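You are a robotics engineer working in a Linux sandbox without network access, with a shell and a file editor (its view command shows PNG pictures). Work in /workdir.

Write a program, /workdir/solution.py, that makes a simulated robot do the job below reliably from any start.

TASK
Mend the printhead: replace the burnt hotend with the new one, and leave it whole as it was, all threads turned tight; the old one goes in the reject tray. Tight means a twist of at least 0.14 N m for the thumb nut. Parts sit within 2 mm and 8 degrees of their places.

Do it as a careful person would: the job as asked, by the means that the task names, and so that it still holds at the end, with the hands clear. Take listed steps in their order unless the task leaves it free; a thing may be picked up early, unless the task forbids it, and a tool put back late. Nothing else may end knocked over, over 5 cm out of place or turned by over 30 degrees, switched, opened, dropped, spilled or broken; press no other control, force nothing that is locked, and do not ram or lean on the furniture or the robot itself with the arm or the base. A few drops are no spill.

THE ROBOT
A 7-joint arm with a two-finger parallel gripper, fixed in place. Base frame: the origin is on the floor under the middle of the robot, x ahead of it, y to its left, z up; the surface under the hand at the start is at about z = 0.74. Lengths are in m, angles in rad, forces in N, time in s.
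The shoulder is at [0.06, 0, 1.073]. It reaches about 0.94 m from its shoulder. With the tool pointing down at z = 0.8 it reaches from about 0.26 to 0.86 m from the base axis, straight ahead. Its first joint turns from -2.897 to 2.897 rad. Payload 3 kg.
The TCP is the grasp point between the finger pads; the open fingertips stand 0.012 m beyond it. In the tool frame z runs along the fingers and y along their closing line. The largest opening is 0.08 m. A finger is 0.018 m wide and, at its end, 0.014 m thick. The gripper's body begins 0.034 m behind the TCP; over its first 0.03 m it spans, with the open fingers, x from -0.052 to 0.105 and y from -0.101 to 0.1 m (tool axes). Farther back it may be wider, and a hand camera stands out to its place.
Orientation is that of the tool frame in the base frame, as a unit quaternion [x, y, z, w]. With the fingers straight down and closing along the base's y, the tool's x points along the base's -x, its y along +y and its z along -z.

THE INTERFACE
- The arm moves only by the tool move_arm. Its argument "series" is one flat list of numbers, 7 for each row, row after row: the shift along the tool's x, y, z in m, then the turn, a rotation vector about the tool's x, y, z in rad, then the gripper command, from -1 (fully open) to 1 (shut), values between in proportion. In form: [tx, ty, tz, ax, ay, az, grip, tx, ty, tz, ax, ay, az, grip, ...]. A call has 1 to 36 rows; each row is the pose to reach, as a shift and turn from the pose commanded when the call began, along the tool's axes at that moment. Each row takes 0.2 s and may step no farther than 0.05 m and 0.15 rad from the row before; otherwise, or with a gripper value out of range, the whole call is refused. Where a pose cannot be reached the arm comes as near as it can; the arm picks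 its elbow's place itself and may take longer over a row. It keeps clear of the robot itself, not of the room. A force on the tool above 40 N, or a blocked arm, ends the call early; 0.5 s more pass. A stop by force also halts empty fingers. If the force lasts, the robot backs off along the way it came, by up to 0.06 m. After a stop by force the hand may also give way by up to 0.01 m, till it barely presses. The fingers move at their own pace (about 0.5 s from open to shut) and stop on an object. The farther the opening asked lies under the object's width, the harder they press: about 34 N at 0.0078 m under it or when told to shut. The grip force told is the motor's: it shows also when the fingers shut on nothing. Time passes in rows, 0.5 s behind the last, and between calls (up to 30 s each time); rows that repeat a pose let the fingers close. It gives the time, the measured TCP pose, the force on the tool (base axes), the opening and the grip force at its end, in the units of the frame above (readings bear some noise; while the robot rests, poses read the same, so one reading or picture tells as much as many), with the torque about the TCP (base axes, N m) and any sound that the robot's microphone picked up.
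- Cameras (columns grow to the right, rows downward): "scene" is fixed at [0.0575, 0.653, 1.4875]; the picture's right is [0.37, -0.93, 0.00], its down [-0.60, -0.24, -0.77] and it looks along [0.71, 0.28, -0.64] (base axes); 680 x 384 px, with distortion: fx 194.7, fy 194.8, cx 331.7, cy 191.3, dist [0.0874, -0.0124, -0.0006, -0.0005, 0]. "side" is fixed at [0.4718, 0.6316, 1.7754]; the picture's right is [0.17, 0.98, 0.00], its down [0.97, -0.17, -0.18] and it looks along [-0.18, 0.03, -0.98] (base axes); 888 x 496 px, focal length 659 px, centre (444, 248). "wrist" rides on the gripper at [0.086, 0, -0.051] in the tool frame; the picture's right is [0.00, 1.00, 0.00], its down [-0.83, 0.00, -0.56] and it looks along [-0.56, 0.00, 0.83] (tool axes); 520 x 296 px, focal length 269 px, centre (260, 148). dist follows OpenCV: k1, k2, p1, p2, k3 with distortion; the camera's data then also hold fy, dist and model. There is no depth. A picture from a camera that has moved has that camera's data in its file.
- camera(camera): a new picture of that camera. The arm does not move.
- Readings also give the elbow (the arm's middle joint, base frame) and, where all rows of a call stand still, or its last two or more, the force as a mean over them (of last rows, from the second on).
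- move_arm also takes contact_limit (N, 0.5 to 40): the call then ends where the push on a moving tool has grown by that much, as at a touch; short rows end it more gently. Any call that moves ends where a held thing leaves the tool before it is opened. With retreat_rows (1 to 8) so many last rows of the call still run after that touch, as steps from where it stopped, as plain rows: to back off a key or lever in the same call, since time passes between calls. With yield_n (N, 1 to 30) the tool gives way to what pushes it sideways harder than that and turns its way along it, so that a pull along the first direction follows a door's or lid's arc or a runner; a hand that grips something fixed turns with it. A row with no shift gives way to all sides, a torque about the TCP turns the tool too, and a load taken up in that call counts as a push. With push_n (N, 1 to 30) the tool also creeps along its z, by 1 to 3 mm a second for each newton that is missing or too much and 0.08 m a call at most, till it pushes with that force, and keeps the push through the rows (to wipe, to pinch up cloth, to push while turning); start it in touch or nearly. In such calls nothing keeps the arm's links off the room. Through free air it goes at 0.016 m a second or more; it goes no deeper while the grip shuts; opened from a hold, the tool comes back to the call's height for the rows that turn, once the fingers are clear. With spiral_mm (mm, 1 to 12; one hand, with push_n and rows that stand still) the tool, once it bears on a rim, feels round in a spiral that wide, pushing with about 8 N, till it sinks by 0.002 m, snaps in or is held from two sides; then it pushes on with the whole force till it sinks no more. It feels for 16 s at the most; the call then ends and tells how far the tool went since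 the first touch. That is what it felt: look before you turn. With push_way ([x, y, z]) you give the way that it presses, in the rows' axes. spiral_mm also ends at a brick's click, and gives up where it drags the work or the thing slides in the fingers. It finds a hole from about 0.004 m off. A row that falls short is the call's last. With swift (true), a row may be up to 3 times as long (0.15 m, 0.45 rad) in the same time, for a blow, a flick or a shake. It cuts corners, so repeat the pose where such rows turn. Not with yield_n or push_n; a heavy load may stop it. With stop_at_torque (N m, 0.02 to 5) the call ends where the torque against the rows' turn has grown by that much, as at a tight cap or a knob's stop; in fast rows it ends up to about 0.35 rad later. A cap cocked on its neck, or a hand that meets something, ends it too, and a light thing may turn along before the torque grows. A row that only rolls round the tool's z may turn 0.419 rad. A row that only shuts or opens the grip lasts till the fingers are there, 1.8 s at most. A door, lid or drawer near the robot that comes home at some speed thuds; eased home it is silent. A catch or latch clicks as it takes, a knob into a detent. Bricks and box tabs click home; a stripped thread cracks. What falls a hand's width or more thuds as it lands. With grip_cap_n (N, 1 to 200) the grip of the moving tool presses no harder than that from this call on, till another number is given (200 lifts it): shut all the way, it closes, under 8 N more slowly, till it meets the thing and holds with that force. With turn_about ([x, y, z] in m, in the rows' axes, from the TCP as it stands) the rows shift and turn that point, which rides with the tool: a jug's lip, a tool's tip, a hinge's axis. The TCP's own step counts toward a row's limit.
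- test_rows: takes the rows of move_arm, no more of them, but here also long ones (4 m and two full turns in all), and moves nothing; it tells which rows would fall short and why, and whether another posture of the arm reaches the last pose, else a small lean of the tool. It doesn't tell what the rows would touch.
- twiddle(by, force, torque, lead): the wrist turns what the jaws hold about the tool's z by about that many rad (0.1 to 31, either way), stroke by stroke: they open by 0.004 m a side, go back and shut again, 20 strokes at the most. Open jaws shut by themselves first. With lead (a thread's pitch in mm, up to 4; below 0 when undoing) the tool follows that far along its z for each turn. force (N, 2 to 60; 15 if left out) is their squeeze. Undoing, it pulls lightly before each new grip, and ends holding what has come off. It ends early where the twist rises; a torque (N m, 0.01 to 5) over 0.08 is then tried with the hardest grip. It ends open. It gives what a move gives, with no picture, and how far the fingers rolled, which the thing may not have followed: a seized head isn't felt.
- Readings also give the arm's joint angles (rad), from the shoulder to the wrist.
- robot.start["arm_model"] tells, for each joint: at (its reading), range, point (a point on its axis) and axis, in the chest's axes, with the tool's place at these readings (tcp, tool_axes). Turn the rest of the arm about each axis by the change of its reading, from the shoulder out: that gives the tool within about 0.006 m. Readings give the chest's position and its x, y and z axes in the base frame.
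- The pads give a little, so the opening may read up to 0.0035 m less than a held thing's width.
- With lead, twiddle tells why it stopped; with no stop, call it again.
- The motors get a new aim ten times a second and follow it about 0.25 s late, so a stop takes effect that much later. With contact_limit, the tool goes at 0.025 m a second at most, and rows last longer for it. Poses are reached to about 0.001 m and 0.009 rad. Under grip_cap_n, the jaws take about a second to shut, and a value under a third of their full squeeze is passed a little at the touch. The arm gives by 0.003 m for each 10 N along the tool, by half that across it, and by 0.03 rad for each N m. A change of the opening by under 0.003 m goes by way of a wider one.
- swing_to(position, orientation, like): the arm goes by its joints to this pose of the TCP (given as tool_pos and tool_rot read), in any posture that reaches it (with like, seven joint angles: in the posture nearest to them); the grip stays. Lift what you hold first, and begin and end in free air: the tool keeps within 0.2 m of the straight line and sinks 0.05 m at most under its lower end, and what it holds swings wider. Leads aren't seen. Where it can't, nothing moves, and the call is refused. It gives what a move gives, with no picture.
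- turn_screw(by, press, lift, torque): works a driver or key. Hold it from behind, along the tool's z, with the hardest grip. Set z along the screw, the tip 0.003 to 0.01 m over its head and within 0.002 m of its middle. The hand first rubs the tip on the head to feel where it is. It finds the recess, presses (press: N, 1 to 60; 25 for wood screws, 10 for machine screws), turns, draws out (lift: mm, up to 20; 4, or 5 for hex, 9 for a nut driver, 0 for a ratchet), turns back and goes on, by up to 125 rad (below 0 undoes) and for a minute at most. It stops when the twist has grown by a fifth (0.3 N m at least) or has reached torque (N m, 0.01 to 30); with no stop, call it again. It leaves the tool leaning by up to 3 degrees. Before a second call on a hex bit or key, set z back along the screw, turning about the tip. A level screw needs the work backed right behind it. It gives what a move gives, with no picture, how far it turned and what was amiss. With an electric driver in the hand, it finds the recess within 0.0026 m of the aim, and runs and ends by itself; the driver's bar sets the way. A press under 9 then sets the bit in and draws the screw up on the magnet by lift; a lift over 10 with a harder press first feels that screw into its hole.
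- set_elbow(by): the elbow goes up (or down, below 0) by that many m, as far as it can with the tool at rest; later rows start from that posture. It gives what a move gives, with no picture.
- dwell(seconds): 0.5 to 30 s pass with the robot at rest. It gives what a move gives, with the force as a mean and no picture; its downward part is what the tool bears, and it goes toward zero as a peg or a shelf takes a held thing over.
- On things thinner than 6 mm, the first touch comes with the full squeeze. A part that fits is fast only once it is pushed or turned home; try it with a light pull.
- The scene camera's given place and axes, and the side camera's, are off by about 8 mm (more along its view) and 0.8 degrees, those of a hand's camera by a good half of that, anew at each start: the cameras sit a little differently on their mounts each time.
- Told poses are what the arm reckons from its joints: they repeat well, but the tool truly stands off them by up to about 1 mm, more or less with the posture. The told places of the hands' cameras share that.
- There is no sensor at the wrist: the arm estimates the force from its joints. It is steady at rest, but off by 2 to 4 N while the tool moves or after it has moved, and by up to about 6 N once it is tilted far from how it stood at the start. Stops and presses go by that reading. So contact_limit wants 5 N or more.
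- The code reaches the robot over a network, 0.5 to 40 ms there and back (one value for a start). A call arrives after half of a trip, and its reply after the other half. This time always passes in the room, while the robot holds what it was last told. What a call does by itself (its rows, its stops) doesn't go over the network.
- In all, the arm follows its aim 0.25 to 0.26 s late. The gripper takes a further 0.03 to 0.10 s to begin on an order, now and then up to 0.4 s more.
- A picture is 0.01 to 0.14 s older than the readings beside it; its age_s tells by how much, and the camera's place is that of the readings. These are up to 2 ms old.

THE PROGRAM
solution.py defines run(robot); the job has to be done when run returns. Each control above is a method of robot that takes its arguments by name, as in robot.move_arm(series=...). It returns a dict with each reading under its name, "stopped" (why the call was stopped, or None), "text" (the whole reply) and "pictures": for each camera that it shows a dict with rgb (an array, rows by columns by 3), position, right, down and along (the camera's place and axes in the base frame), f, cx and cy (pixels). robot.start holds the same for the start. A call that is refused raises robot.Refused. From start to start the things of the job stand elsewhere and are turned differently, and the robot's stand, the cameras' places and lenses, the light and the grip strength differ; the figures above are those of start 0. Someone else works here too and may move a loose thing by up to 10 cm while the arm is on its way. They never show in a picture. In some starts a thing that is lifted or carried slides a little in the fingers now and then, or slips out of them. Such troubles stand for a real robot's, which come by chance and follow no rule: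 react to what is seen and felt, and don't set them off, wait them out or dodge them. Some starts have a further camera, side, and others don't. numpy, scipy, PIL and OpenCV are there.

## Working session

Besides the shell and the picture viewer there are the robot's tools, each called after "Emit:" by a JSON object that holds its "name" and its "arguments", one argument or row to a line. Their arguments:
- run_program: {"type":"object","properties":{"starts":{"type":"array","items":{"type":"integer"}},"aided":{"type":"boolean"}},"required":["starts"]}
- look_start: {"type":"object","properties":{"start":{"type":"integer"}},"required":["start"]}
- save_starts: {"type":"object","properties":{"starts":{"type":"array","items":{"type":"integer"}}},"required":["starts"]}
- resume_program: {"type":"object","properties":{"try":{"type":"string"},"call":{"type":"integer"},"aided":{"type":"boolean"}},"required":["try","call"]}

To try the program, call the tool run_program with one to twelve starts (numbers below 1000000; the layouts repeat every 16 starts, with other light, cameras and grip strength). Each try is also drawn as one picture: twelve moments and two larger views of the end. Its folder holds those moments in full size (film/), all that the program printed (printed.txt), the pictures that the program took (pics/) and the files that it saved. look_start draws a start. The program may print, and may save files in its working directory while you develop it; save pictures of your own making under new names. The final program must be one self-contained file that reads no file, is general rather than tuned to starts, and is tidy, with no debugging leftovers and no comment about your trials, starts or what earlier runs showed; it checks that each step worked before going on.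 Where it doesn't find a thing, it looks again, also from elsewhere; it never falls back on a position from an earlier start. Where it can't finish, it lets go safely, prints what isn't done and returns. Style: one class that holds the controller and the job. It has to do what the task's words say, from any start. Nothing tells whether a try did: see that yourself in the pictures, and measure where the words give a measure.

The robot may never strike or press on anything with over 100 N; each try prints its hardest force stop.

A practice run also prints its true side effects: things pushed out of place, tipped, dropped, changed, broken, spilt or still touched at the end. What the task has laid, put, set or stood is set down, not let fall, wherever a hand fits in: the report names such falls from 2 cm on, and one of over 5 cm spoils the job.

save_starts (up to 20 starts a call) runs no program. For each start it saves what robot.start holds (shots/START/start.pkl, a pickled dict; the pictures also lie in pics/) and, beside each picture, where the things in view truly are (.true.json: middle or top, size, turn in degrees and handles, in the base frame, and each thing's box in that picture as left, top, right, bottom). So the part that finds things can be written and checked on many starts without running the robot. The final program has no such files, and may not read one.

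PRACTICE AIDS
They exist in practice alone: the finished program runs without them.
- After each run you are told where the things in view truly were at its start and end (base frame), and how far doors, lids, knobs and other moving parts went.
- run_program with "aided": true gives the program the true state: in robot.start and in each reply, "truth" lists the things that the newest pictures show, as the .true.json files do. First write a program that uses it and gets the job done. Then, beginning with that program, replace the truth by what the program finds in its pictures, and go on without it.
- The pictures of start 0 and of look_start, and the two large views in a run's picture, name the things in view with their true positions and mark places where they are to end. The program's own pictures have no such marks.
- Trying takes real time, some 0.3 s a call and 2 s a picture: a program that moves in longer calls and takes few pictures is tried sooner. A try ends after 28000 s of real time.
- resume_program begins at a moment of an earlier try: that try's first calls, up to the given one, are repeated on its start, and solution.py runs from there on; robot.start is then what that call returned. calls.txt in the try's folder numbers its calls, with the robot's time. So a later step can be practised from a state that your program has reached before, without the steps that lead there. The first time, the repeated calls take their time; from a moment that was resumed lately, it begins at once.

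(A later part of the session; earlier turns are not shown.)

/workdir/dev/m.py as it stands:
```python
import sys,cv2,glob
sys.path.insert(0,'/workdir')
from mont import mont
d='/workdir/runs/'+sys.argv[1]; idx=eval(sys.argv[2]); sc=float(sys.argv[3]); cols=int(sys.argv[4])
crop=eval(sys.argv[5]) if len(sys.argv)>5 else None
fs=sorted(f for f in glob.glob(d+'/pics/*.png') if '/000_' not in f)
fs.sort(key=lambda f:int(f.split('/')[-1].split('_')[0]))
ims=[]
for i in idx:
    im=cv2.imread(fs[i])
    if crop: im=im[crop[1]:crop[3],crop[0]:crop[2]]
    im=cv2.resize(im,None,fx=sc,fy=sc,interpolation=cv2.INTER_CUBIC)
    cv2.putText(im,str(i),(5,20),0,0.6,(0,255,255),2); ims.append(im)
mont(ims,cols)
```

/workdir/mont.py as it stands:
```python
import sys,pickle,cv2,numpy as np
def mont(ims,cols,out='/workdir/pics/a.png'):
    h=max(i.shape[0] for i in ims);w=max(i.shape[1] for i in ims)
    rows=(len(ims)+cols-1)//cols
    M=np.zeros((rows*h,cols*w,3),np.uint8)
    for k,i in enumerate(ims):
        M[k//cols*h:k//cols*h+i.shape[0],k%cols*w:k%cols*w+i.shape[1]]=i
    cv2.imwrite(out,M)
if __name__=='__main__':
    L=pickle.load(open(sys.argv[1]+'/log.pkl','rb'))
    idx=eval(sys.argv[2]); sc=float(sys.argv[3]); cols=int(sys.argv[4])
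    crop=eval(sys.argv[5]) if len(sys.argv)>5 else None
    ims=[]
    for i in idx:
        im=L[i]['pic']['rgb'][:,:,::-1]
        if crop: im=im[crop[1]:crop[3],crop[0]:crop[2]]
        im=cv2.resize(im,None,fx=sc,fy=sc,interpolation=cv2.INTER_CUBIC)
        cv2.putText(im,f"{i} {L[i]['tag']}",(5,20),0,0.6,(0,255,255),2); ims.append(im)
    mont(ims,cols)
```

View /workdir/pics/a.png

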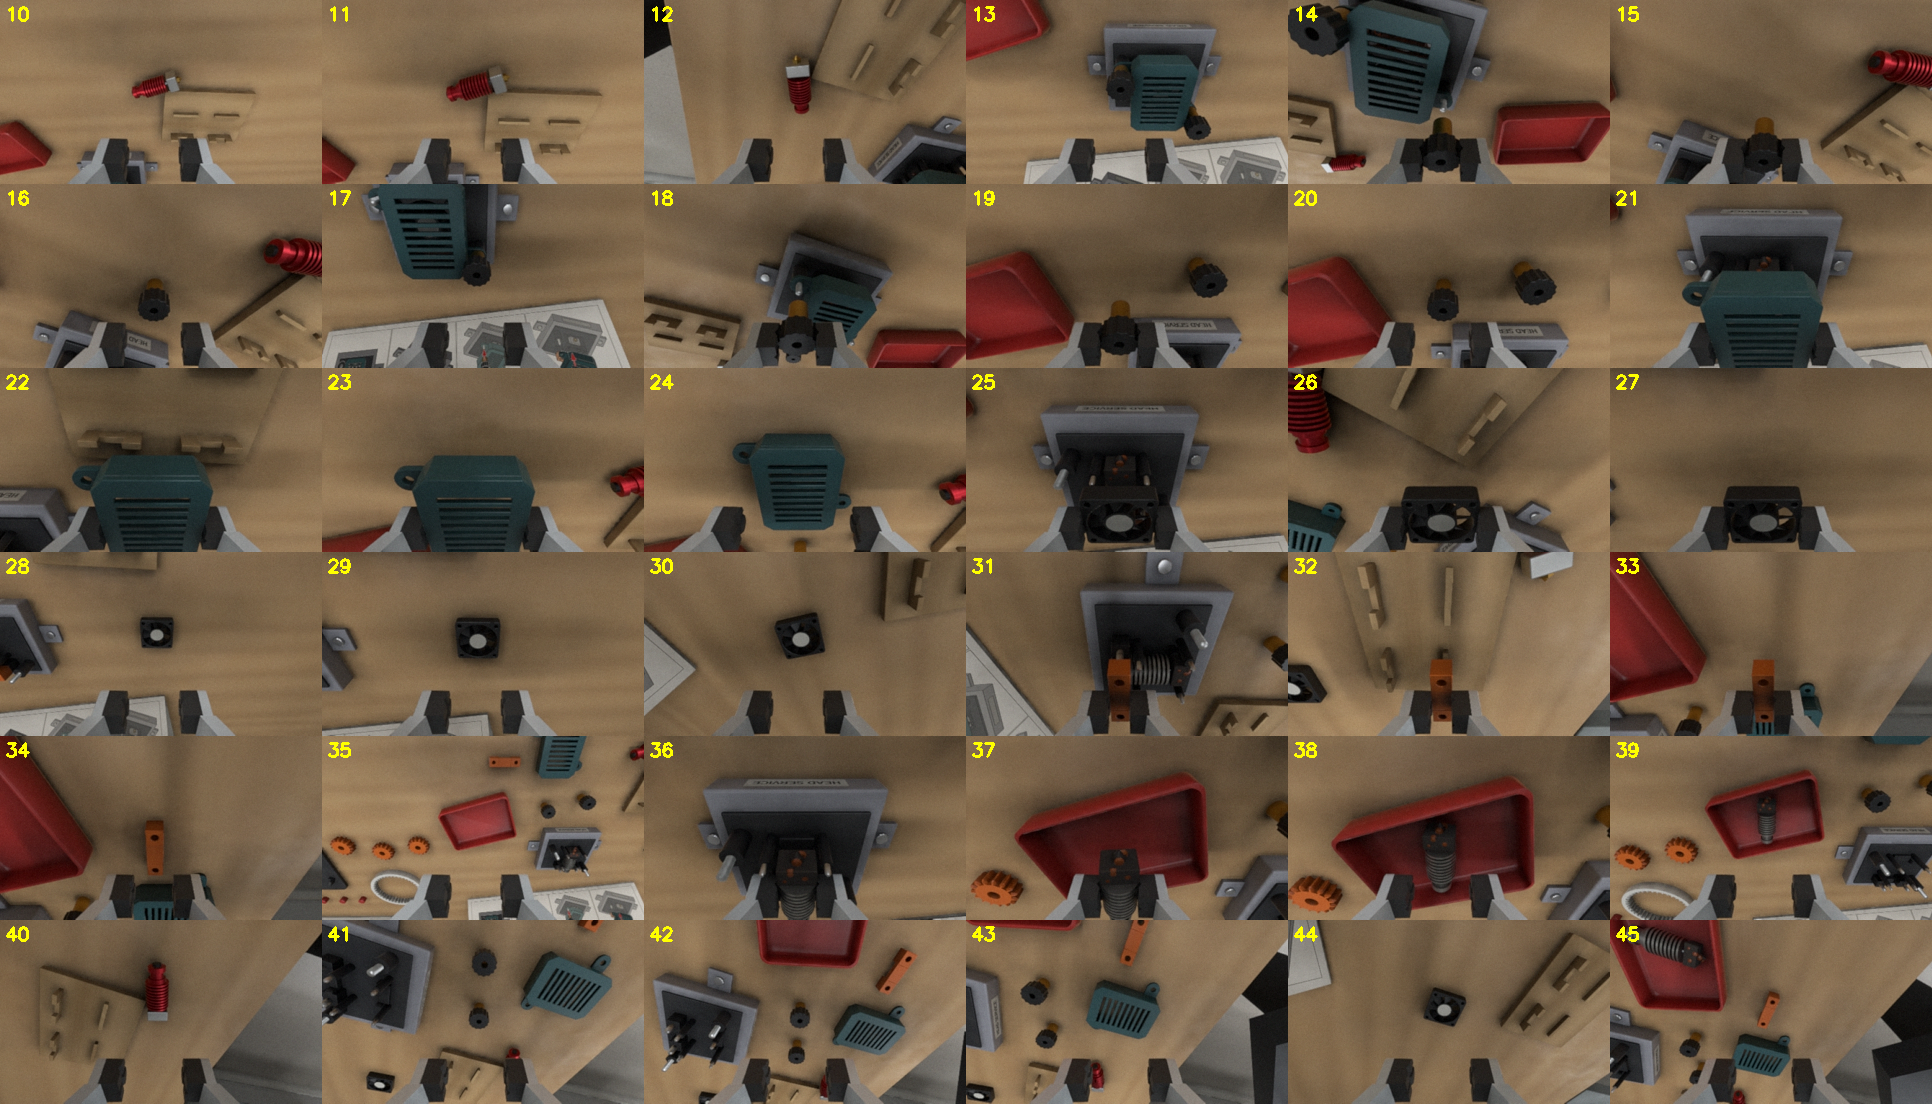

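```bash
cd /workdir && python3 dev/m.py 032_start220 "list(range(1,10))" 1.2 3; ls runs/032_start220/pics | head -40 | tr '\n' ' '; cat src/a_vision.py
```

```text
000_scene.json 000_scene.png 000_side.json 000_side.png 000_wrist.json 000_wrist.png 001_scene.json 001_scene.png 003_wrist.json 003_wrist.png 006_wrist.json 006_wrist.png 008_wrist.json 008_wrist.png 010_wrist.json 010_wrist.png 013_wrist.json 013_wrist.png 015_wrist.json 015_wrist.png 017_wrist.json 017_wrist.png 020_wrist.json 020_wrist.png 022_wrist.json 022_wrist.png 033_wrist.json 033_wrist.png 036_wrist.json 036_wrist.png 038_wrist.json 038_wrist.png 041_wrist.json 041_wrist.png 112_wrist.json 112_wrist.png 115_wrist.json 115_wrist.png 121_wrist.json 121_wrist.png """Mends the printhead: takes it apart, swaps the burnt hotend for the new one and builds it up again.

Things are found by fitting solid models to the wrist camera's pictures. Grasps, views and
places are chosen against a height map of the bench. Poses are 4 x 4 matrices in the base frame.
"""
from itertools import product
from types import SimpleNamespace as Record

import cv2
import numpy as np
from scipy import ndimage
from scipy.optimize import least_squares
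from scipy.spatial.transform import Rotation

MM = 0.001
DEG = np.pi / 180
OTHER, WOOD, TEAL, RED, ORANGE, BLACK, STEEL = range(7)


# ---------------------------------------------------------------- poses

def pose(position=(0, 0, 0), turn=(0, 0, 0)):
    matrix = np.eye(4)
    matrix[:3, :3] = cv2.Rodrigues(np.asarray(turn, float))[0]
    matrix[:3, 3] = position
    return matrix


def inverse(matrix):
    result = np.eye(4)
    result[:3, :3] = matrix[:3, :3].T
    result[:3, 3] = -matrix[:3, :3].T @ matrix[:3, 3]
    return result


def apply(matrix, points):
    return np.asarray(points, float) @ matrix[:3, :3].T + matrix[:3, 3]


def shifted(matrix, shift):
    return pose(shift) @ matrix


def nudged(matrix, step):
    """The pose moved in its own axes by three shifts in mm and three turns in degrees."""
    return matrix @ pose(np.multiply(step[:3], MM), np.multiply(step[3:], DEG))


def unit(vectors):
    return vectors / (np.linalg.norm(vectors, axis=-1, keepdims=True) + 1e-12)


def heading(matrix):
    return np.arctan2(matrix[1, 0] - matrix[0, 1], matrix[0, 0] + matrix[1, 1])


def distance(first, second):
    return np.linalg.norm(first[:3, 3] - second[:3, 3])


def angle_between(first, second):
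    return np.arccos(np.clip((np.trace(first[:3, :3].T @ second[:3, :3]) - 1) / 2, -1, 1))


# ---------------------------------------------------------------- solid models, sizes in mm

def prism(outline, low, high, colour, axis=2, rims=(True, True), creases=True, flare=0.0):
    """A convex solid. Each edge is a row of: its two ends, and the normals of its two faces."""
    outline = np.asarray(outline, float)
    count = len(outline)
    bottom = np.c_[outline, np.full(count, low)] * MM
    top = np.c_[outline, np.full(count, high)] * MM
    bottom[outline[:, 1] > 0, 1] += flare * MM
    side = unit(np.cross(np.roll(bottom, -1, 0) - bottom, top - bottom))
    up = np.tile([0, 0, 1.0], (count, 1))
    edges = [np.stack([bottom, top, side, np.roll(side, 1, 0)], 1)]
    for wanted, rim, normal in zip(rims, (bottom, top), (-up, up)):
        if wanted:
            edges.append(np.stack([rim, np.roll(rim, -1, 0), side, normal], 1))
    edges = np.concatenate(edges)
    order = np.roll([0, 1, 2], axis + 1)
    return Record(corners=np.r_[bottom, top][:, order], colour=colour, edges=edges[:, :, order],
                  sharp=(np.arange(len(edges)) >= count) | creases,
                  normals=np.r_[side, -up[:1], up[:1]][:, order],
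                  levels=np.r_[(side * bottom).sum(1), -low * MM, high * MM])


def box(x, y, z, colour, **options):
    (x0, x1), (y0, y1) = sorted(x), sorted(y)
    return prism([(x0, y0), (x1, y0), (x1, y1), (x0, y1)], *z, colour, **options)


def cut_box(half_x, half_y, cut, z, colour, **options):
    x, y = half_x, half_y
    outline = [(cut - x, -y), (x - cut, -y), (x, cut - y), (x, y - cut),
               (x - cut, y), (cut - x, y), (-x, y - cut), (-x, cut - y)]
    return prism(outline, *z, colour, **options)


def rod(centre, radius, span, colour, sides=16, **options):
    angles = np.arange(sides) * 2 * np.pi / sides
    outline = np.add(centre, radius * np.c_[np.cos(angles), np.sin(angles)])
    return prism(outline, *span, colour, creases=False, **options)


def moved(solid, matrix):
    edges = solid.edges @ matrix[:3, :3].T
    edges[:, :2] += matrix[:3, 3]
    normals = solid.normals @ matrix[:3, :3].T
    return Record(corners=apply(matrix, solid.corners), colour=solid.colour, edges=edges, sharp=solid.sharp,
                  normals=normals, levels=solid.levels + normals @ matrix[:3, 3])


def build(solids, spacing=1.5):
    """A model made of solids, with points sampled along its edges."""
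    edges = np.concatenate([solid.edges for solid in solids])
    along = edges[:, 1] - edges[:, 0]
    length = np.linalg.norm(along, axis=1)
    counts = np.where(length < 0.3 * MM, 0, np.maximum(1, np.round(length / (spacing * MM)))).astype(int)
    index = np.repeat(np.arange(len(edges)), counts)
    share = np.concatenate([(np.arange(count) + 0.5) / max(count, 1) for count in counts])
    corners = np.concatenate([solid.corners for solid in solids])
    return Record(solids=solids, points=edges[index, 0] + along[index] * share[:, None],
                  tangents=unit(along)[index], faces=edges[index, 2:],
                  sharp=np.concatenate([solid.sharp for solid in solids])[index],
                  corners=corners, middle=(corners.min(0) + corners.max(0)) / 2,
                  normals=np.concatenate([solid.normals for solid in solids]),
                  levels=np.concatenate([solid.levels for solid in solids]),
                  starts=np.cumsum([0] + [len(solid.levels) for solid in solids[:-1]]))


TOP = dict(rims=(False, True))
SIDES = (1, -1)
STUDS = [(35, -23), (-35, 23)]
FAN_PINS = list(product((16, -16), repeat=2))

NEST = build(
    [box((-52, 52), (-53, 47), (0, 19), STEEL, **TOP), box((-74, 74), (-13, 8), (0, 4.5), STEEL, **TOP),
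     box((-44, 44), (-40, 38), (19, 22), BLACK), box((-10.2, 10.2), (-24.8, -16.3), (22, 27.6), BLACK),
     box((-6.2, 6.2), (18.6, 23.4), (22, 29.6), BLACK)]
    + [rod(stud, 6.5, (22, 42), BLACK, **TOP) for stud in STUDS]
    + [rod(stud, 2.5, (42, 57), OTHER, 12, **TOP) for stud in STUDS]
    + [rod((x, y - 7), 3.1, (22, 47.3), BLACK, 12, **TOP) for x, y in FAN_PINS]
    + [rod((x, y - 7), 1.5, (47.3, 54), BLACK, 8, **TOP) for x, y in FAN_PINS]
    + [box((9 * s, 22 * s), (15.2, 26.8), (22, 36.8), BLACK) for s in SIDES]
    + [rod((16 * s, 21), 1.9, (36.8, 47.4), BLACK, 8, **TOP) for s in SIDES]
    + [box((10.7 * s, 12.6 * s), (-20, -15.3), (22, 33), BLACK) for s in SIDES]
    + [box((6.2 * s, 9 * s), (18.6, 23.4), (22, 36), BLACK) for s in SIDES])
NUT = build([rod((0, 0), 6.5, (0, 17.5), ORANGE), rod((0, 0), 10.7, (17.5, 28.5), BLACK, 24),
             rod((0, 0), 2.7, (28.4, 28.5), OTHER, 12, **TOP)], 1.0)
COWL = build(
    [cut_box(26.4, 36.9, 6.5, (0, 19), TEAL)] + [rod(stud, 7.4, (0, 4.4), TEAL) for stud in STUDS]
    + [box((-17, 17), (6.2 * k - 1.5, 6.2 * k + 1.5), (18.9, 19), OTHER, **TOP) for k in range(-4, 5)])
FAN = build(
    [cut_box(19.8, 19.8, 1.5, (0, 10), BLACK, creases=False), rod((0, 0), 18, (-0.05, 10.05), OTHER, 32),
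     rod((0, 0), 7.7, (10, 10.1), STEEL, 24, **TOP)]
    + [rod(pin, 1.9, (-0.05, 10.05), OTHER, 8) for pin in FAN_PINS], 1.0)
CLAMP = build(
    [box((-9, 9), (-5.9, 5.9), (5.5, 13), ORANGE, creases=False)]
    + [box((9 * s, 21.9 * s), (-5.9, 5.9), (0, 13), ORANGE) for s in SIDES]
    + [rod((16 * s, 0), 2.7, (0, 13), OTHER, 12) for s in SIDES], 1.0)
NEW_HOTEND = build(
    [box((-10, 10), (-25.8, -15), (-7.8, 7.8), STEEL), rod((0, 0), 1.5, (-32, -29), ORANGE, 8, axis=1)]
    + [rod((0, 0), radius, span, colour, 24, axis=1) for radius, span, colour in (
        (3.7, (-29, -25.8), ORANGE), (11, (-12, 13), RED), (8, (13, 18.2), RED), (6, (18.2, 24.1), RED),
        (8, (24.1, 28.2), RED), (4, (28.2, 30.2), BLACK))], 1.0)
BURNT_HOTEND = build([Record(**{**vars(solid), "colour": BLACK}) for solid in NEW_HOTEND.solids], 1.0)
FINS = [rod((0, 0), 11.2, (y - 2, y + 2), OTHER, 24, axis=1) for y in (-7, 0, 7)]
TRAY = build(
    [box((-57, 57), (-39.5, 39.5), (0, 4), RED, rims=(False, False), creases=False)]
    + [box((57 * s, 60 * s), (-39.5, 39.5), (0, 22.5), RED, creases=False, **TOP) for s in SIDES]
    + [box((-57, 57), (39.5 * s, 42.5 * s), (0, 22.5), RED, creases=False, **TOP) for s in SIDES], 3.0)
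BOARD = build(
    [box((-58, 58), (-48, 48), (0, 10), WOOD)]
    + [box((11 * s, 47 * s), (-13, -9), (10, 14), WOOD) for s in SIDES]
    + [box((x0 * s, x1 * s), (27.5, 31.5), (10, top), WOOD)
       for s in SIDES for x0, x1, top in ((11, 22, 24), (22, 36, 18), (36, 47, 24))], 2.5)
FINGER = build([box((-9, 9), (0, 14), (-34, 11.5), OTHER, flare=18), box((-11, 11), (0, 40), (-40, -12), OTHER)])


# ---------------------------------------------------------------- pictures

def classify(image):
    """Labels each pixel by its colour, taken relative to the wood of the bench."""
    logs = np.log(image + 4)
    redness, blueness, light = logs[..., 0] - logs[..., 1], logs[..., 2] - logs[..., 1], logs.mean(2)
    woody = (redness > 0.08) & (redness < 0.4) & (blueness < -0.15) & (blueness > -0.55) & (light > 3.9)
    if woody.any():
        redness = redness - np.median(redness[woody]) + 0.19
        blueness = blueness - np.median(blueness[woody]) - 0.30
        light = light - np.median(light[woody])
    rules = [(TEAL, (redness < -0.17) & (blueness > -0.3)),
             (ORANGE, ((redness > 0.45) & (blueness < -0.5)) | (blueness < -0.65)),
             (RED, (redness > 0.5) | ((redness > 0.33) & (blueness > -0.12))),
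             (WOOD, (redness > 0.07) & (blueness < -0.14) & (light > -0.95)),
             (BLACK, light < -0.55)]
    return np.select([rule for _, rule in rules], [label for label, _ in rules], STEEL).astype(np.uint8)


def edge_maps(image):
    """How near each pixel is to an edge, for four directions of the edge's normal."""
    light = cv2.GaussianBlur(np.log(image + 20), (0, 0), 0.7)
    across, down = (cv2.Sobel(light, cv2.CV_32F, *order) / 8 for order in ((1, 0), (0, 1)))
    maps = []
    for angle in np.arange(4) * np.pi / 4:
        cos, sin = float(np.cos(angle)), float(np.sin(angle))
        strength = np.abs(cos * across + sin * down).mean(2) - np.abs(cos * down - sin * across).mean(2)
        maps.append(cv2.GaussianBlur(np.clip(strength / 0.03 - 0.3, 0, 1), (0, 0), 1.0))
    return np.array(maps)


def direction_bins(normals):
    return np.round(np.arctan2(normals[..., 1], normals[..., 0]) / (np.pi / 4)).astype(int) % 4


def make_view(picture, correction, fingers=()):
    told = pose(picture["position"])
    told[:3, :3] = Rotation.from_matrix(np.c_[picture["right"], picture["down"], picture["along"]]).as_matrix()
    image = cv2.GaussianBlur(picture["rgb"].astype(np.float32), (0, 0), 0.6)
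    return Record(told=told, pose=told @ correction, focal=picture["f"], image=image, fingers=list(fingers),
                  centre=np.array([picture["cx"], picture["cy"]]) - 0.5, labels=classify(image),
                  edges=edge_maps(image))


def corrected(view, correction):
    return Record(**{**vars(view), "pose": view.told @ correction})


def project(view, points):
    local = (points - view.pose[:3, 3]) @ view.pose[:3, :3]
    return view.centre + view.focal * local[..., :2] / np.maximum(local[..., 2:], 0.005)


def ray(view, pixel):
    return unit((pixel - view.centre) / view.focal @ view.pose[:3, :2].T + view.pose[:3, 2])


def at_height(view, pixel, height):
    direction = ray(view, pixel)
    return view.pose[:3, 3] + direction * (height - view.pose[2, 3]) / min(direction[2], -0.05)


def in_picture(view, pixels, border=0):
    size = np.array(view.labels.shape[::-1])
    return ((pixels >= border) & (pixels <= size - 1 - border)).all(-1)


def cast(model, origins, directions):
    """For rays in the model's frame: the way to each face's plane, and into and out of each solid."""
    rate = directions @ model.normals.T + 1e-12
    ways = (model.levels - origins @ model.normals.T - 0.15 * MM) / rate
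    enter = np.maximum.reduceat(np.where(rate < 0, ways, 0), model.starts, axis=1)
    leave = np.minimum.reduceat(np.where(rate > 0, ways, 9), model.starts, axis=1)
    return ways, np.maximum(enter, 0), leave


def hidden(model, placed, points, eye):
    """Which of the points the model hides from the eye."""
    points, eye = apply(inverse(placed), points), apply(inverse(placed), eye)
    _, enter, leave = cast(model, points, unit(eye - points))
    return (leave > enter).any(1)


def edges_towards(model, eye):
    """The numbers of the edge points that the model shows to an eye, which is given in its own frame."""
    first, second = (model.faces * unit(eye - model.points)[:, None]).sum(2).T
    index = np.flatnonzero((first * second < 0) | (model.sharp & (np.minimum(first, second) > 0.15)))
    return index[~hidden(model, np.eye(4), model.points[index], eye)]


def visible_edges(view, model, placed, others=()):
    """The model's edge points that show in the view, with their pixels and the edges' normals there."""
    eye, points = view.pose[:3, 3], apply(placed, model.points)
    pixels = project(view, points)
    index = edges_towards(model, apply(inverse(placed), eye))
    index = index[in_picture(view, pixels[index], 3)]
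    for other in others:
        index = index[~hidden(*other, points[index], eye)]
    ahead = project(view, apply(placed, model.points[index] + 0.1 * MM * model.tangents[index]))
    return model.points[index], pixels[index], unit(ahead - pixels[index])[:, ::-1] * [1, -1]


def match_edges(view, model, placed, others, reach):
    """Looks across each visible edge, up to reach pixels far, for the edge in the picture."""
    points, pixels, normals = visible_edges(view, model, placed, [*others, *view.fingers])
    if not len(points):
        return Record(points=points, pixels=pixels, normals=normals, weights=np.zeros(0))
    steps = np.arange(-reach - 1.5, reach + 1.6, 0.5)
    profile = 0
    for side in (-1, 0, 1):
        probes = (pixels + side * normals[:, ::-1] * [1, -1])[:, None] + normals[:, None] * steps[:, None]
        profile = profile + cv2.remap(view.image, probes.astype(np.float32), None, cv2.INTER_LINEAR,
                                      borderMode=cv2.BORDER_REPLICATE) / 3
    slope = np.linalg.norm(profile[:, 2:] - profile[:, :-2], axis=2)
    contrast = slope / (profile[:, 1:-1].mean(2) + 25)
    peak = (slope[:, 1:-1] >= slope[:, 2:]) & (slope[:, 1:-1] > slope[:, :-2])
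    merit = peak * np.minimum(contrast[:, 1:-1], 0.35) * np.exp(-0.5 * (steps[2:-2] / (0.75 * reach)) ** 2)
    rows, best, found = np.arange(len(points)), merit.argmax(1) + 1, merit.max(1) > 0
    before, middle, after = (slope[rows, best + k] for k in (-1, 0, 1))
    offset = steps[best + 1] + found * 0.25 * (before - after) / np.minimum(before - 2 * middle + after, -1e-6)
    return Record(points=points, pixels=pixels + normals * offset[:, None], normals=normals,
                  weights=found * np.clip((contrast[rows, best] - 0.05) / 0.15, 0, 1))


def adjust(scene, doubt, reaches):
    """Fits unknowns to the pictures' edges; scene(unknowns) lists (view, model, pose, things in the way).

    doubt is the spread expected of each unknown. Returns the unknowns and the share of edges found.
    """
    doubt = np.asarray(doubt, float)
    state = np.zeros(len(doubt))

    def misses(scaled):
        return np.concatenate([
            ((project(view, apply(placed, edges.points)) - edges.pixels) * edges.normals).sum(1)
            for (view, _, placed, _), edges in zip(scene(scaled * doubt), found)])

    for reach in reaches:
        found = [match_edges(*link, reach) for link in scene(state * doubt)]
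        weights = np.concatenate([edges.weights for edges in found])
        if len(weights) < 12:
            return state * doubt, 0.0
        for _ in range(2):
            miss = misses(state)
            slopes = np.stack([misses(state + step) - miss for step in 1e-3 * np.eye(len(state))], 1) / 1e-3
            trust = weights / (1 + (miss / max(0.4, reach / 4)) ** 2)
            state = state - np.linalg.solve(slopes.T @ (slopes * trust[:, None]) + np.eye(len(state)),
                                            slopes.T @ (trust * miss) + state)
    return state * doubt, float(np.mean(np.minimum(2 * weights, 1) * (np.abs(misses(state)) < 1)))


def refine(views, model, placed, doubt, others=(), reaches=(4, 3, 2, 1.5), axes=None):
    """The pose that fits the views best, and the share of edges found.

    doubt holds three shifts in mm and three turns in degrees, along the base's axes or the given ones.
    """
    axes = pose(apply(placed, model.middle)) if axes is None else axes

    def stepped(step):
        return nudged(axes, step) @ inverse(axes) @ placed

    step, support = adjust(lambda step: [(view, model, stepped(step), others) for view in views], doubt, reaches)
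    return stepped(step), support


def slid(view, model, placed, others, play):
    """The pose moved across the view, by up to play pixels, to where most of its edges are met."""
    _, pixels, normals = visible_edges(view, model, placed, [*others, *view.fingers])
    shifts = np.array(list(product(range(-play, play + 1), repeat=2)))
    cells = np.round(pixels).astype(int)[:, None] + shifts + play
    edges = np.pad(view.edges, ((0, 0), (play, play), (play, play)))
    met = edges[direction_bins(normals)[:, None], cells[..., 1], cells[..., 0]].sum(0)
    best = shifts[np.argmax(met - 0.02 * np.linalg.norm(shifts, axis=1))]
    middle = apply(placed, model.middle)
    return shifted(placed, at_height(view, project(view, middle) + best, middle[2]) - middle)


def best_fit(view, model, starts, doubt, others=(), play=6):
    """Refines each of several starting poses in one view, and returns the best with its support."""
    fits = [refine([view], model, slid(view, model, start, others, play), doubt, others) for start in starts]
    return max(fits, key=lambda fit: fit[1])


def steadied(view, model, placed, before, fixed=None):
    """The fitted pose moved along the line of sight, where one view tells little, back towards the one before.

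    With fixed, it is the move along that direction that is taken back.
    """
    middle = apply(placed, model.middle)
    sight = unit(middle - view.pose[:3, 3])
    fixed = sight if fixed is None else fixed
    drift = (middle - apply(before, model.middle)) @ fixed / (sight @ fixed)
    return shifted(placed, -sight * np.clip(drift, -2.5 * MM, 2.5 * MM))


def paint(view, model, placed, canvas, origin=0, label=None):
    """Draws the model's colours, or one label for all of it, on the canvas."""
    solids = [(apply(placed, solid.corners), label or solid.colour) for solid in model.solids]
    solids.sort(key=lambda solid: solid[0][:, 2].max())
    for corners, colour in solids:
        if colour != OTHER and ((corners - view.pose[:3, 3]) @ view.pose[:3, 2]).min() > 0.005:
            hull = cv2.convexHull(np.round((project(view, corners) - origin) * 8).astype(np.int32))
            cv2.fillConvexPoly(canvas, hull, int(colour), shift=3)
    return canvas


def silhouettes(view, things, grow=0):
    canvas = np.zeros_like(view.labels)
    for thing in things:
        paint(view, *thing, canvas, label=1)
    return cv2.dilate(canvas, np.ones((2 * grow + 1,) * 2, np.uint8)) > 0


def unexplained(view, others):
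    """The view's labels without the fingers, and without what the other things account for."""
    labels = np.where(silhouettes(view, view.fingers, 5), OTHER, view.labels).astype(np.uint8)
    for other in others:
        expected = paint(view, *other, np.zeros_like(labels))
        for colour in set(np.unique(expected)) - {OTHER, WOOD}:
            near = cv2.dilate((expected == colour).astype(np.uint8), np.ones((7, 7), np.uint8)) > 0
            labels[near & ((labels == colour) | (colour == TEAL))] = OTHER
    return labels


def template(view, model, placed, colour, origin, size):
    """What the model would show: for each colour, the pixels that should and should not have it."""
    drawn = paint(view, model, placed, np.zeros((size, size), np.uint8), origin)
    inside = (drawn > 0).astype(np.uint8)
    halo = cv2.dilate(inside, np.ones((9, 9), np.uint8)) - cv2.dilate(inside, np.ones((3, 3), np.uint8))
    layers = {label: (drawn == label).astype(np.float32) for label in set(np.unique(drawn)) - {OTHER}}
    layers[colour] = layers.get(colour, 0) - halo.astype(np.float32)
    layers[WOOD] = -(cv2.erode(inside, np.ones((3, 3), np.uint8)) * (drawn != ORANGE)).astype(np.float32)
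    return layers, max(int(inside.sum()), 1)


def edge_template(view, model, placed, origin, size):
    _, pixels, normals = visible_edges(view, model, placed)
    cells = np.clip(np.round(pixels - origin).astype(int), 0, size - 1)
    layers = np.zeros((4, size, size), np.float32)
    layers[direction_bins(normals), cells[:, 1], cells[:, 0]] = 1
    return dict(enumerate(layers)), max(len(cells), 1)


def colour_maps(labels):
    maps = {label: (labels == label).astype(np.float32) for label in range(WOOD, STEEL + 1)}
    maps[BLACK] += 0.5 * maps[STEEL]
    return maps


def likeness(view, maps, model, colour, placed, anchor, play):
    """How well the model's template matches the maps at best, and at which pixel near the anchor.

    With no colour given, the maps and the template are those of edges.
    """
    reach = np.abs(project(view, apply(placed, model.corners)) - anchor).max()
    half = int(min(reach, 250)) + 6
    size = 2 * half + 1
    if colour is None:
        layers, area = edge_template(view, model, placed, anchor - half, size)
    else:
        layers, area = template(view, model, placed, colour, anchor - half, size)
    window = np.array([[1, 0, half + play - anchor[0]], [0, 1, half + play - anchor[1]]], float)
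    scores = sum(cv2.matchTemplate(cv2.warpAffine(maps[key], window, (size + 2 * play,) * 2, flags=cv2.INTER_NEAREST),
                                   layer, cv2.TM_CCORR) for key, layer in layers.items())
    _, score, _, corner = cv2.minMaxLoc(scores)
    return score / area, anchor + corner - play


def pixel_of(view, point):
    return np.round(project(view, point)).astype(int)


def agreement(view, thing, placed, others):
    """How well the view's colours bear out that the thing stands at this pose, from -1 to 1."""
    maps, anchor = colour_maps(unexplained(view, others)), pixel_of(view, apply(placed, thing.model.middle))
    return likeness(view, maps, thing.model, thing.colour, placed, anchor, 1)[0]


def blotchiness(view, model, poses):
    """For each pose, how unevenly coloured the model's faces would be in the view; 1 for the most even."""
    covered = silhouettes(view, [(model, placed) for placed in poses], 2) & ~silhouettes(view, view.fingers, 3)
    colours, rays = np.log(view.image[covered] + 10), ray(view, np.argwhere(covered)[:, ::-1])
    spreads = []
    for back in map(inverse, poses):
        ways, enter, leave = cast(model, apply(back, view.pose[:3, 3]), rays @ back[:3, :3].T)
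        depth = np.where(leave > enter, enter, 9).min(1, keepdims=True)
        faces = np.where(depth[:, 0] < 9, np.abs(ways - depth).argmin(1), -1)
        spreads.append(1e-6 + sum(colours[faces == face].var(0).sum() * np.mean(faces == face)
                                  for face in np.unique(faces)))
    return np.array(spreads) / min(spreads)


def search(view, thing, rests, others, oddness):
    """Poses at which the thing may stand: coloured things are told by their colours, wooden ones by their edges."""
    labels = unexplained(view, others)
    if thing.colour == WOOD:
        maps = view.edges * cv2.erode((labels == WOOD).astype(np.uint8), np.ones((7, 7), np.uint8))
        colour, evidence = None, maps.sum(0)
    else:
        maps = colour_maps(labels)
        colour, evidence = thing.colour, (labels == thing.colour).astype(np.float32)
    core = np.concatenate([solid.corners for solid in thing.model.solids if solid.colour == thing.colour])
    middle = (core.min(0) + core.max(0)) / 2
    height = apply(rests[0], middle)[2]
    scale = view.focal / np.linalg.norm(at_height(view, view.centre, height) - view.pose[:3, 3])
    spread = 0.35 * scale * np.linalg.norm(core - middle, axis=1).max()
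    blobs = cv2.GaussianBlur(evidence, (0, 0), spread) - 0.8 * cv2.GaussianBlur(evidence, (0, 0), 2.5 * spread)
    peaks = np.argwhere((blobs == ndimage.maximum_filter(blobs, int(2 * spread) + 3)) & (blobs > 0.01))[:, ::-1]
    promise = np.array([blobs[y, x] - oddness(at_height(view, (x, y), height)) for x, y in peaks])
    anchors = [peaks[k] for k in np.argsort(-promise)[:4] if np.isfinite(promise[k])]
    results = []
    for anchor, rest in product(anchors, rests):
        centre = apply(rest, middle)
        placed = shifted(rest, at_height(view, anchor, centre[2]) - centre)
        score, pixel = likeness(view, maps, thing.model, colour, placed, anchor, int(1.6 * spread) + 3)
        point = at_height(view, pixel, centre[2])
        results.append((score - oddness(point), shifted(rest, point - centre)))
    return sorted(results, key=lambda result: -result[0])


def recognise(view, thing, rests, others=(), oddness=lambda point: 0.0):
    """The best supported of the likeliest poses, with a merit of up to 2; no pose where nothing fits.

    rests lists the poses to try, apart from the place on the bench; oddness tells what speaks against a place.
    """
    best = (0.55, None)
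    for score, start in search(view, thing, rests, others, oddness)[:6]:
        placed, support = best_fit(view, thing.model, [start], (5, 5, 1, 1, 1, 6), others, 3)
        if score > 0.2 and score + support > best[0]:
            best = (score + support, placed)
    return best
```

View /workdir/pics/a.png

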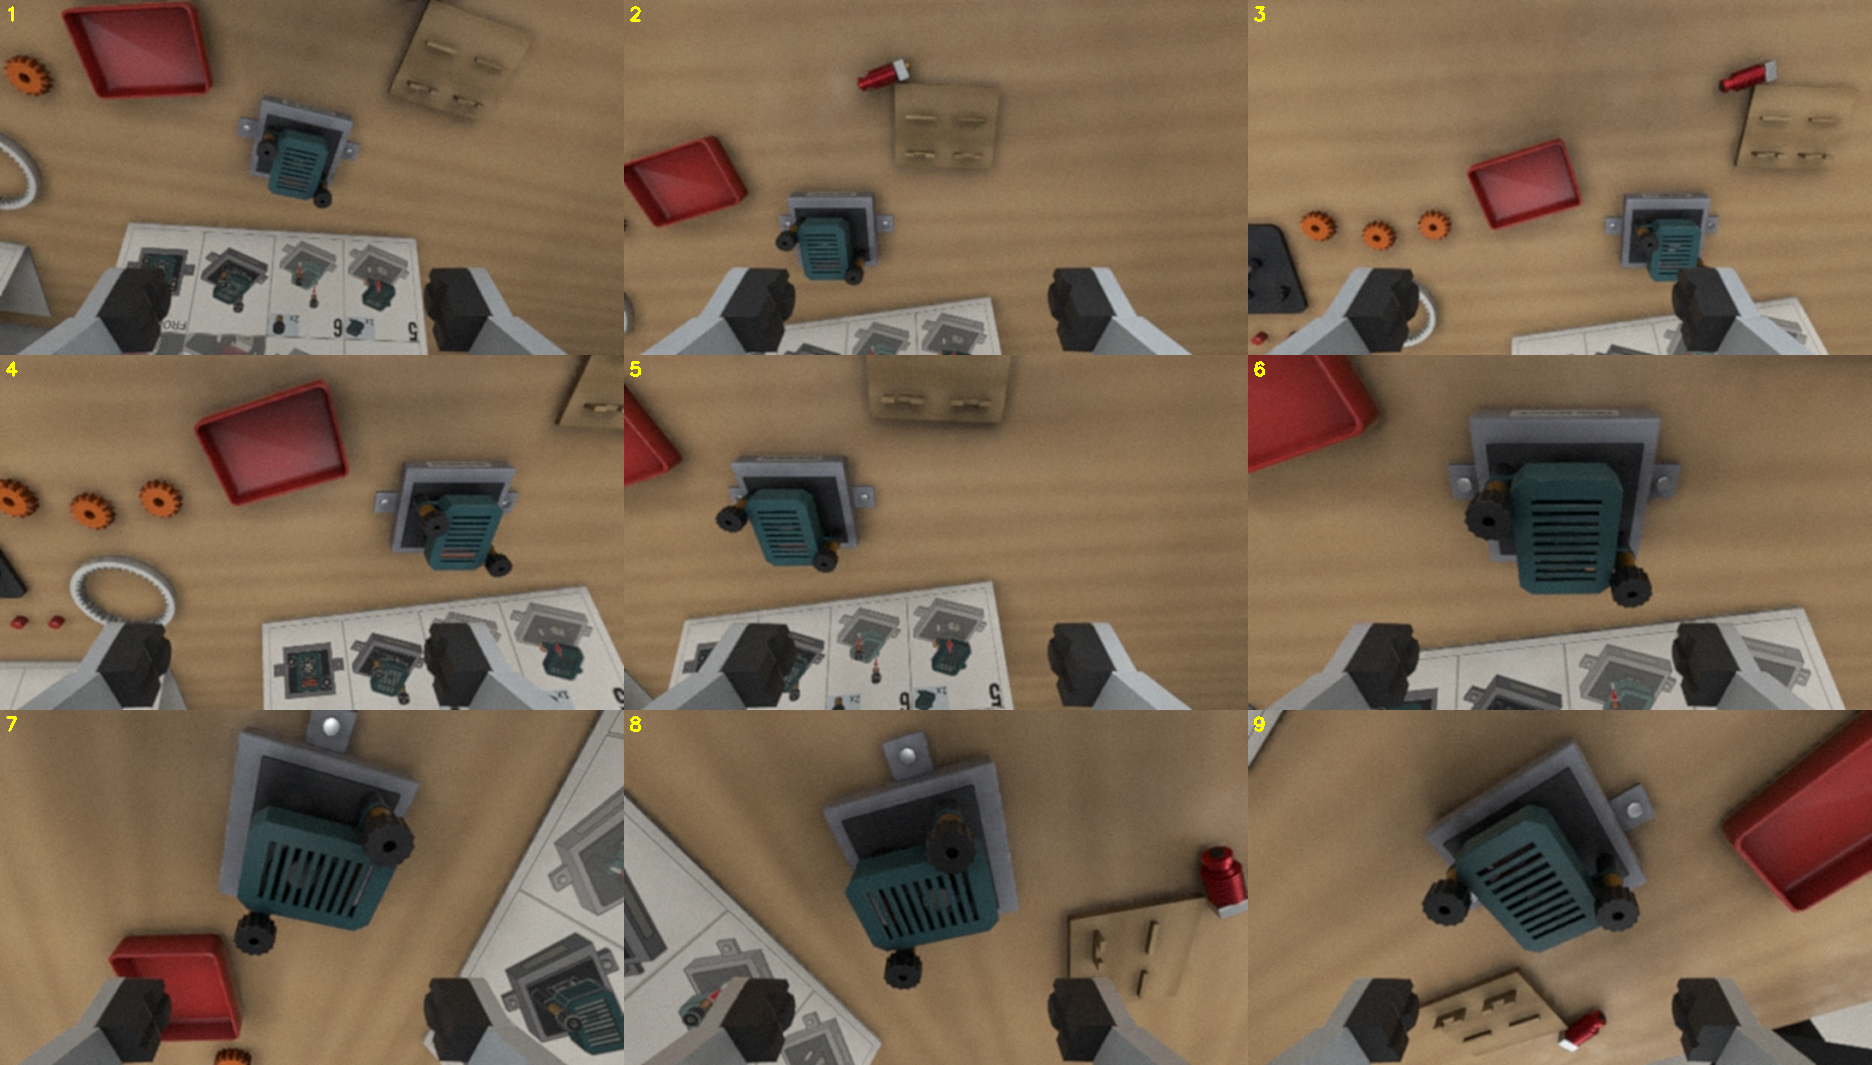

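```bash
cd /workdir && cat dev/lg.py | head -60; echo -----; cat dev/rec.py | head -120; echo ----; nproc; ls runs | wc -l; ls runs/027_start112 2>/dev/null; ls runs | awk -F_ '{print $1}' | uniq -c | tr '\n' ' '; ls shots | head -50 | tr '\n' ' '
```

```text
"""Views of a recorded run, from its pics folder."""
import sys,glob,json,cv2,numpy as np
sys.path.insert(0,'/workdir')
from final import *
from mont import mont
def files(run):
    fs=[f for f in glob.glob('/workdir/runs/'+run+'/pics/*.png') if '/000_' not in f]
    return sorted(fs,key=lambda f:int(f.split('/')[-1].split('_')[0]))
def pic(run,i):
    f=files(run)[i]; d=json.load(open(f[:-4]+'.json')); d['rgb']=cv2.imread(f)[:,:,::-1].copy(); return d
def overlay(view,items,sc=2,crop=None,rgb=None,others=()):
    im=np.clip(view.image if rgb is None else rgb,0,255).astype(np.uint8)[:,:,::-1]
    x0,y0,x1,y1=crop or (0,0,im.shape[1],im.shape[0])
    im=cv2.resize(im[y0:y1,x0:x1],None,fx=sc,fy=sc,interpolation=cv2.INTER_CUBIC)
    for k,(m,p) in enumerate(items):
        _,px,_=visible_edges(view,m,p,[*others,*[it for j,it in enumerate(items) if j!=k]])
        for q in (px-(x0,y0)+0.5)*sc-0.5: cv2.circle(im,(int(round(q[0])),int(round(q[1]))),1 if sc>3 else 0,[(0,255,0),(255,255,0),(0,255,255),(255,0,255)][k%4],-1)
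    return im
def calibrated(run):
    """A job with head and correction, from the survey's pictures."""
    import os,pickle
    J=PrintheadRepair(Record(start=dict(tool_pos=[.4,0,1],tool_rot=[0,1,0,0])))
    for p in J.parts: p.seated=p.sure=p is not J.new
    c=f'/tmp/cal_{run}.pkl'
    if not os.path.exists(c):
        whole=Record(model=J.assembly(),colour=TEAL); vs=[view_of(run,i,np.eye(4)) for i in (1,6,7,8,9)]
        _,placed=recognise(vs[0],whole,rests_of(whole.model,[np.eye(4)],[BENCH],36))
        placed,_=best_fit(vs[0],whole.model,[placed,placed@HALF_TURN@pose((0,1.5*MM,0))],(5,5,5,.1,.1,4),play=3)
        J.place_head(pose((*placed[:2,3],0.7394),(0,0,heading(placed)))); J.calibrate(vs); J.calibrate(vs)
        pickle.dump((J.head,J.correction),open(c,'wb'))
    h,J.correction=pickle.load(open(c,'rb')); J.place_head(h); return J
def view_of(run,i,corr,width=0.03):
    p=pic(run,i); v=make_view(p,corr); v.rgb=p['rgb']
    cam=pose(CAMERA); cam[:3,:3]=np.c_[[0,1,0],np.cross(unit(SIGHT),[0,1,0])*-1,unit(SIGHT)]
    if np.linalg.det(cam[:3,:3])<0: cam[:3,1]*=-1
    v.tool=v.told@inverse(cam); v.fingers=[(FINGER,v.tool@f@pose((0,width/2,0))) for f in (np.eye(4),HALF_TURN)]
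    return v
def fmt(J,T):
    L=inverse(J.head)@T; return '%s %s'%((L[:3,3]*1000).round(1).tolist(),Rotation.from_matrix(L[:3,:3]).as_euler('ZXY',degrees=True).round(1).tolist())
def job_at(run,step):
    import pickle,zlib
    st=pickle.load(open(f'/workdir/runs/{run}/states.pkl','rb')); name=[n for n in st if step in n][0]; _,s=pickle.loads(st[name][1])
    j=PrintheadRepair(Record(start=dict(tool_pos=[.4,0,1],tool_rot=[0,1,0,0])))
    j.head,j.correction,j.jaws,j.grasp,j.failed_grasps=s['head'],s['correction'],s['jaws'],s['grasp'],s['failed']
    j.bench=np.frombuffer(zlib.decompress(s['bench']),np.uint8).reshape(j.bench.shape).astype(np.float32)/500
    for p,v in zip(j.parts,s['parts']): p.placed,p.seated,p.sure=v
    j.tray.placed,j.board.placed=s['tray'],s['board']; j.held=None if s['held'] is None else j.parts[s['held']]
    return j
-----


# ======== development recorder (not part of the final program) ========
import pickle as _pickle, traceback as _tb, time as _time, zlib as _zlib
_out=[None]
def _p(*a):
    if _out[0] is None: _out[0]=open('trace.txt','w')
    print(*a,file=_out[0],flush=True)
def _f(v):
    if isinstance(v,np.ndarray) and v.shape==(4,4):
        H=_job[0].head if _job[0] is not None and _job[0].head is not None else np.eye(4); L=inverse(H)@v
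        if L[2,2]<-0.6: return 'tool(%s yaw %.1f lean %.1f)'%((L[:3,3]*1000).round(1).tolist(),np.degrees(heading(L@DOWN)),np.degrees(lean_of(L)))
        return 'pose(%s zxy %s)'%((L[:3,3]*1000).round(1).tolist(),Rotation.from_matrix(L[:3,:3]).as_euler('ZXY',degrees=True).round(1).tolist())
    if isinstance(v,Record):
        if hasattr(v,'name'): return v.name
        if hasattr(v,'tool'): return 'G(%s w%.1f c%.2f %s)'%(_f(v.tool),getattr(v,'width',0)*1000,v.cost,getattr(v,'usual',''))
        return '.'
    if isinstance(v,(float,np.floating)): return '%.4g'%v
    if isinstance(v,tuple): return '('+', '.join(map(_f,v))+')'
    if isinstance(v,np.ndarray) and v.size<10: return str(v.round(4).tolist())
    if isinstance(v,(list,np.ndarray)): return '[%d]'%len(v)
    return str(v)[:40]
_job=[None]; _depth=[0]; _n=[0,0]
def _wrap(fn,name,pre,args=True):
    def w(*a,**k):
        s=', '.join(_f(x) for x in a if x is not _job[0]) if args else ''
        if pre: _p('  '*_depth[0]+f'> {name}({s}) call {_n[0]}')
        if name in('locate','pick','set_down'): _states[f"{_drop['step']} /{name} @{_n[0]}"]=(_n[0],_pickle.dumps((_drop['step'],_snap(_job[0])))); _pickle.dump(_states,open('states.pkl','wb'))
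        _depth[0]+=1
        try: r=fn(*a,**k)
        except Exception as e:
            if getattr(e,'_told',0)==0: _p('  '*(_depth[0]-1)+f'! {name}: {e}'+('' if isinstance(e,RuntimeError) else _tb.format_exc()))
            e._told=1; raise
        finally: _depth[0]-=1
        if not pre or r is not None:
            extra=''
            if name in('feel','aim'):
                e=inverse(_job[0].head)[:3,:3]@(_job[0].measured()-a[1])[:3,3]*1000
                extra=f' err {e.round(2).tolist()} {np.degrees(angle_between(_job[0].measured(),a[1])):.2f} F {_job[0].reading["contact_force"]}'
            if name=='inspect':
                L=_job[0].grasp.in_hand; extra=f' in_hand {(L[:3,3]*1000).round(2).tolist()} {(Rotation.from_matrix(L[:3,:3]@DOWN[:3,:3]).as_euler("xyz",degrees=True)).round(1).tolist()}'
            _p('  '*_depth[0]+f'{name}({s if not pre else ""}) = {_f(r)}{extra}'+(f' pic {_n[1]-1}' if name in('look','inspect','confirm') else ''))
        return r
    return w
def _trace():
    for n in 'survey take_off discard fit fetch pick take_hold set_down insert press_home unscrew tighten locate measure touch_top calibrate find_tray nut_rise find_head withdraw check_tray review make_room'.split():
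        if hasattr(PrintheadRepair,n): setattr(PrintheadRepair,n,_wrap(getattr(PrintheadRepair,n),n,True))
    for n in 'feel aim shut look plan_grasp plan_placing confirm inspect stroke_range lies_in_tray resists'.split():
        if hasattr(PrintheadRepair,n): setattr(PrintheadRepair,n,_wrap(getattr(PrintheadRepair,n),n,False))
    g=globals(); r0=g['refine']; g['agreement']=_wrap(g['agreement'],'agreement',False,False); rec=g['recognise']; bf=g['best_fit']; rt=_wrap(r0,'refine',False,False)
    def quiet(fn):
        def w(*a,**k):
            old=g['refine'],g['best_fit']; g['refine'],g['best_fit']=r0,bf
            try: return fn(*a,**k)
            finally: g['refine'],g['best_fit']=old
        return w
    for m in ('inspect','nut_rise'): setattr(PrintheadRepair,m,quiet(getattr(PrintheadRepair,m)))
    g['recognise']=_wrap(quiet(rec),'recognise',False); g['find_pose']=_wrap(quiet(g['find_pose']),'find_pose',False,False); g['best_fit']=_wrap(quiet(bf),'best_fit',False,False); g['refine']=rt
class _Limit(BaseException): pass
class _Rec:
    def __init__(s,r): s._r=r; s.Refused=r.Refused; s.start=r.start; s.log=[]
    def __getattr__(s,n):
        def f(**k):
            if _job[0].reading.get('time',0)-s.start.get('time',0)>_LIMIT: raise _Limit('dev time limit')
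            if n=='move_arm' and _drop['arm']:
                _drop['arm']=False; R=np.reshape(k['series'],(-1,7)); c=int(_drop['rng'].integers(1,max(2,len(R)-2))); R=np.r_[R,R[-1:],R[-1:],R[-1:],R[-1:]][:c+5].copy()
                R[c:c+2,6]=1-2*min(0.08,_job[0].reading['width']+0.012)/0.08; _p('INJECTED DROP',_job[0].held.name,'row',c,'of',len(k['series'])//7); print('(injected drop of',_job[0].held.name,')')
                o=s._r.move_arm(series=R.ravel().tolist(),grip_cap_n=200); _n[0]+=1
                return {**o,'stopped':'the held thing left the tool'}
            try: o=getattr(s._r,n)(**k)
            except s.Refused as e: _p('REFUSED',n,e); raise
            s.log.append((n,k,{a:b for a,b in o.items() if a!='pictures'})); _n[0]+=1; _n[1]+=n=='camera'
            known=('time','tool_pos','tool_rot','contact_force','moment','width','gripper_force','joint','elbow','chest','stops so','mean force')
            x=[l for l in o['text'].split('\n') if l and not l.startswith(known) and "row's line" not in l]
            if n=='set_elbow': _p('ELBOW',_job[0].reading['joint angles'],o['joint angles'])
            if x and n!='camera': _p('  '*_depth[0]+f'# {n} call {_n[0]} t {o.get("time")} w {o.get("width")} {x}')
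            return o
        return f
_RESUME=None
_DROP=None
_LIMIT=2000
_drop=dict(arm=False,done=set(),step='',rng=None)
def _drops():
    t0=PrintheadRepair.travel
    def travel(j,target):
        d=_drop
        if d['rng'] is None: d['rng']=np.random.default_rng(int(abs(j.robot.start['pictures']['wrist']['rgb'].sum()) if 'wrist' in j.robot.start.get('pictures',{}) else 1)+_DROP.get('seed',0))
        if j.held is not None and d['step'] not in d['done'] and any(w in d['step'] for w in _DROP['steps']):
            d['done'].add(d['step']); d['arm']=d['rng'].random()<_DROP['p']
        try: return t0(j,target)
        finally: d['arm']=False
    PrintheadRepair.travel=travel
_states={}
def _snap(j):
    return dict(head=j.head,correction=j.correction,bench=_zlib.compress((j.bench*500).round().astype(np.uint8).tobytes()),jaws=j.jaws,
        parts=[(p.placed,p.seated,p.sure) for p in j.parts],tray=j.tray.placed,board=j.board.placed,
        held=None if j.held is None else [p is j.held for p in j.parts].index(True),grasp=j.grasp,failed=j.failed_grasps,blocked=j.blocked_spots)
def _load(j,s):
    j.head,j.correction,j.jaws,j.grasp,j.failed_grasps=s['head'],s['correction'],s['jaws'],s['grasp'],s['failed']
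    j.blocked_spots=s.get('blocked',[])
    j.bench=np.frombuffer(_zlib.decompress(s['bench']),np.uint8).reshape(j.bench.shape).astype(np.float32)/500
    for p,v in zip(j.parts,s['parts']): p.placed,p.seated,p.sure=v
    j.tray.placed,j.board.placed=s['tray'],s['board']; j.held=None if s['held'] is None else j.parts[s['held']]
def _hook():
    a0=PrintheadRepair.attempt; skip=[_RESUME]
    def attempt(j,name,step,*arguments):
        if skip[0] is not None:
            import base64
            n,s=_pickle.loads(base64.b64decode(skip[0]))
            if n!=name: return True
            _load(j,s); skip[0]=None
        _states[name+f' @{_n[0]}']=(_n[0],_pickle.dumps((name,_snap(j)))); _pickle.dump(_states,open('states.pkl','wb'))
        _drop['step']=name; _p(f'==== {name} call {_n[0]} t {j.reading.get("time")} q {j.reading.get("joint angles")}')
        return a0(j,name,step,*arguments)
    PrintheadRepair.attempt=attempt
def run(robot):
    _trace(); _hook(); _DROP and _drops(); r=_Rec(robot); _job[0]=PrintheadRepair(r)
    try: _job[0].run()
    except _Limit: print('DEV TIME LIMIT')
    finally:
----
2
124
calls.txt
film
film.png
pics
printed.txt
solution.py
states.pkl
trace.txt
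      1 002       1 003       1 004       1 005       1 006       1 007       1 008       1 010       1 011       1 012      12 013       4 014       1 015       1 016       1 017       4 018       1 019       1 020       1 021      12 022       1 023       1 024      12 025      12 026      12 027      12 028      12 029       1 030       1 031      12 032 0 1 10 11 12 13 14 15 16 17 18 19 2 20 21 22 23 24 25 26 27 28 29 3 30 31 4 43 5 59 6 7 75 8 9 91 
```

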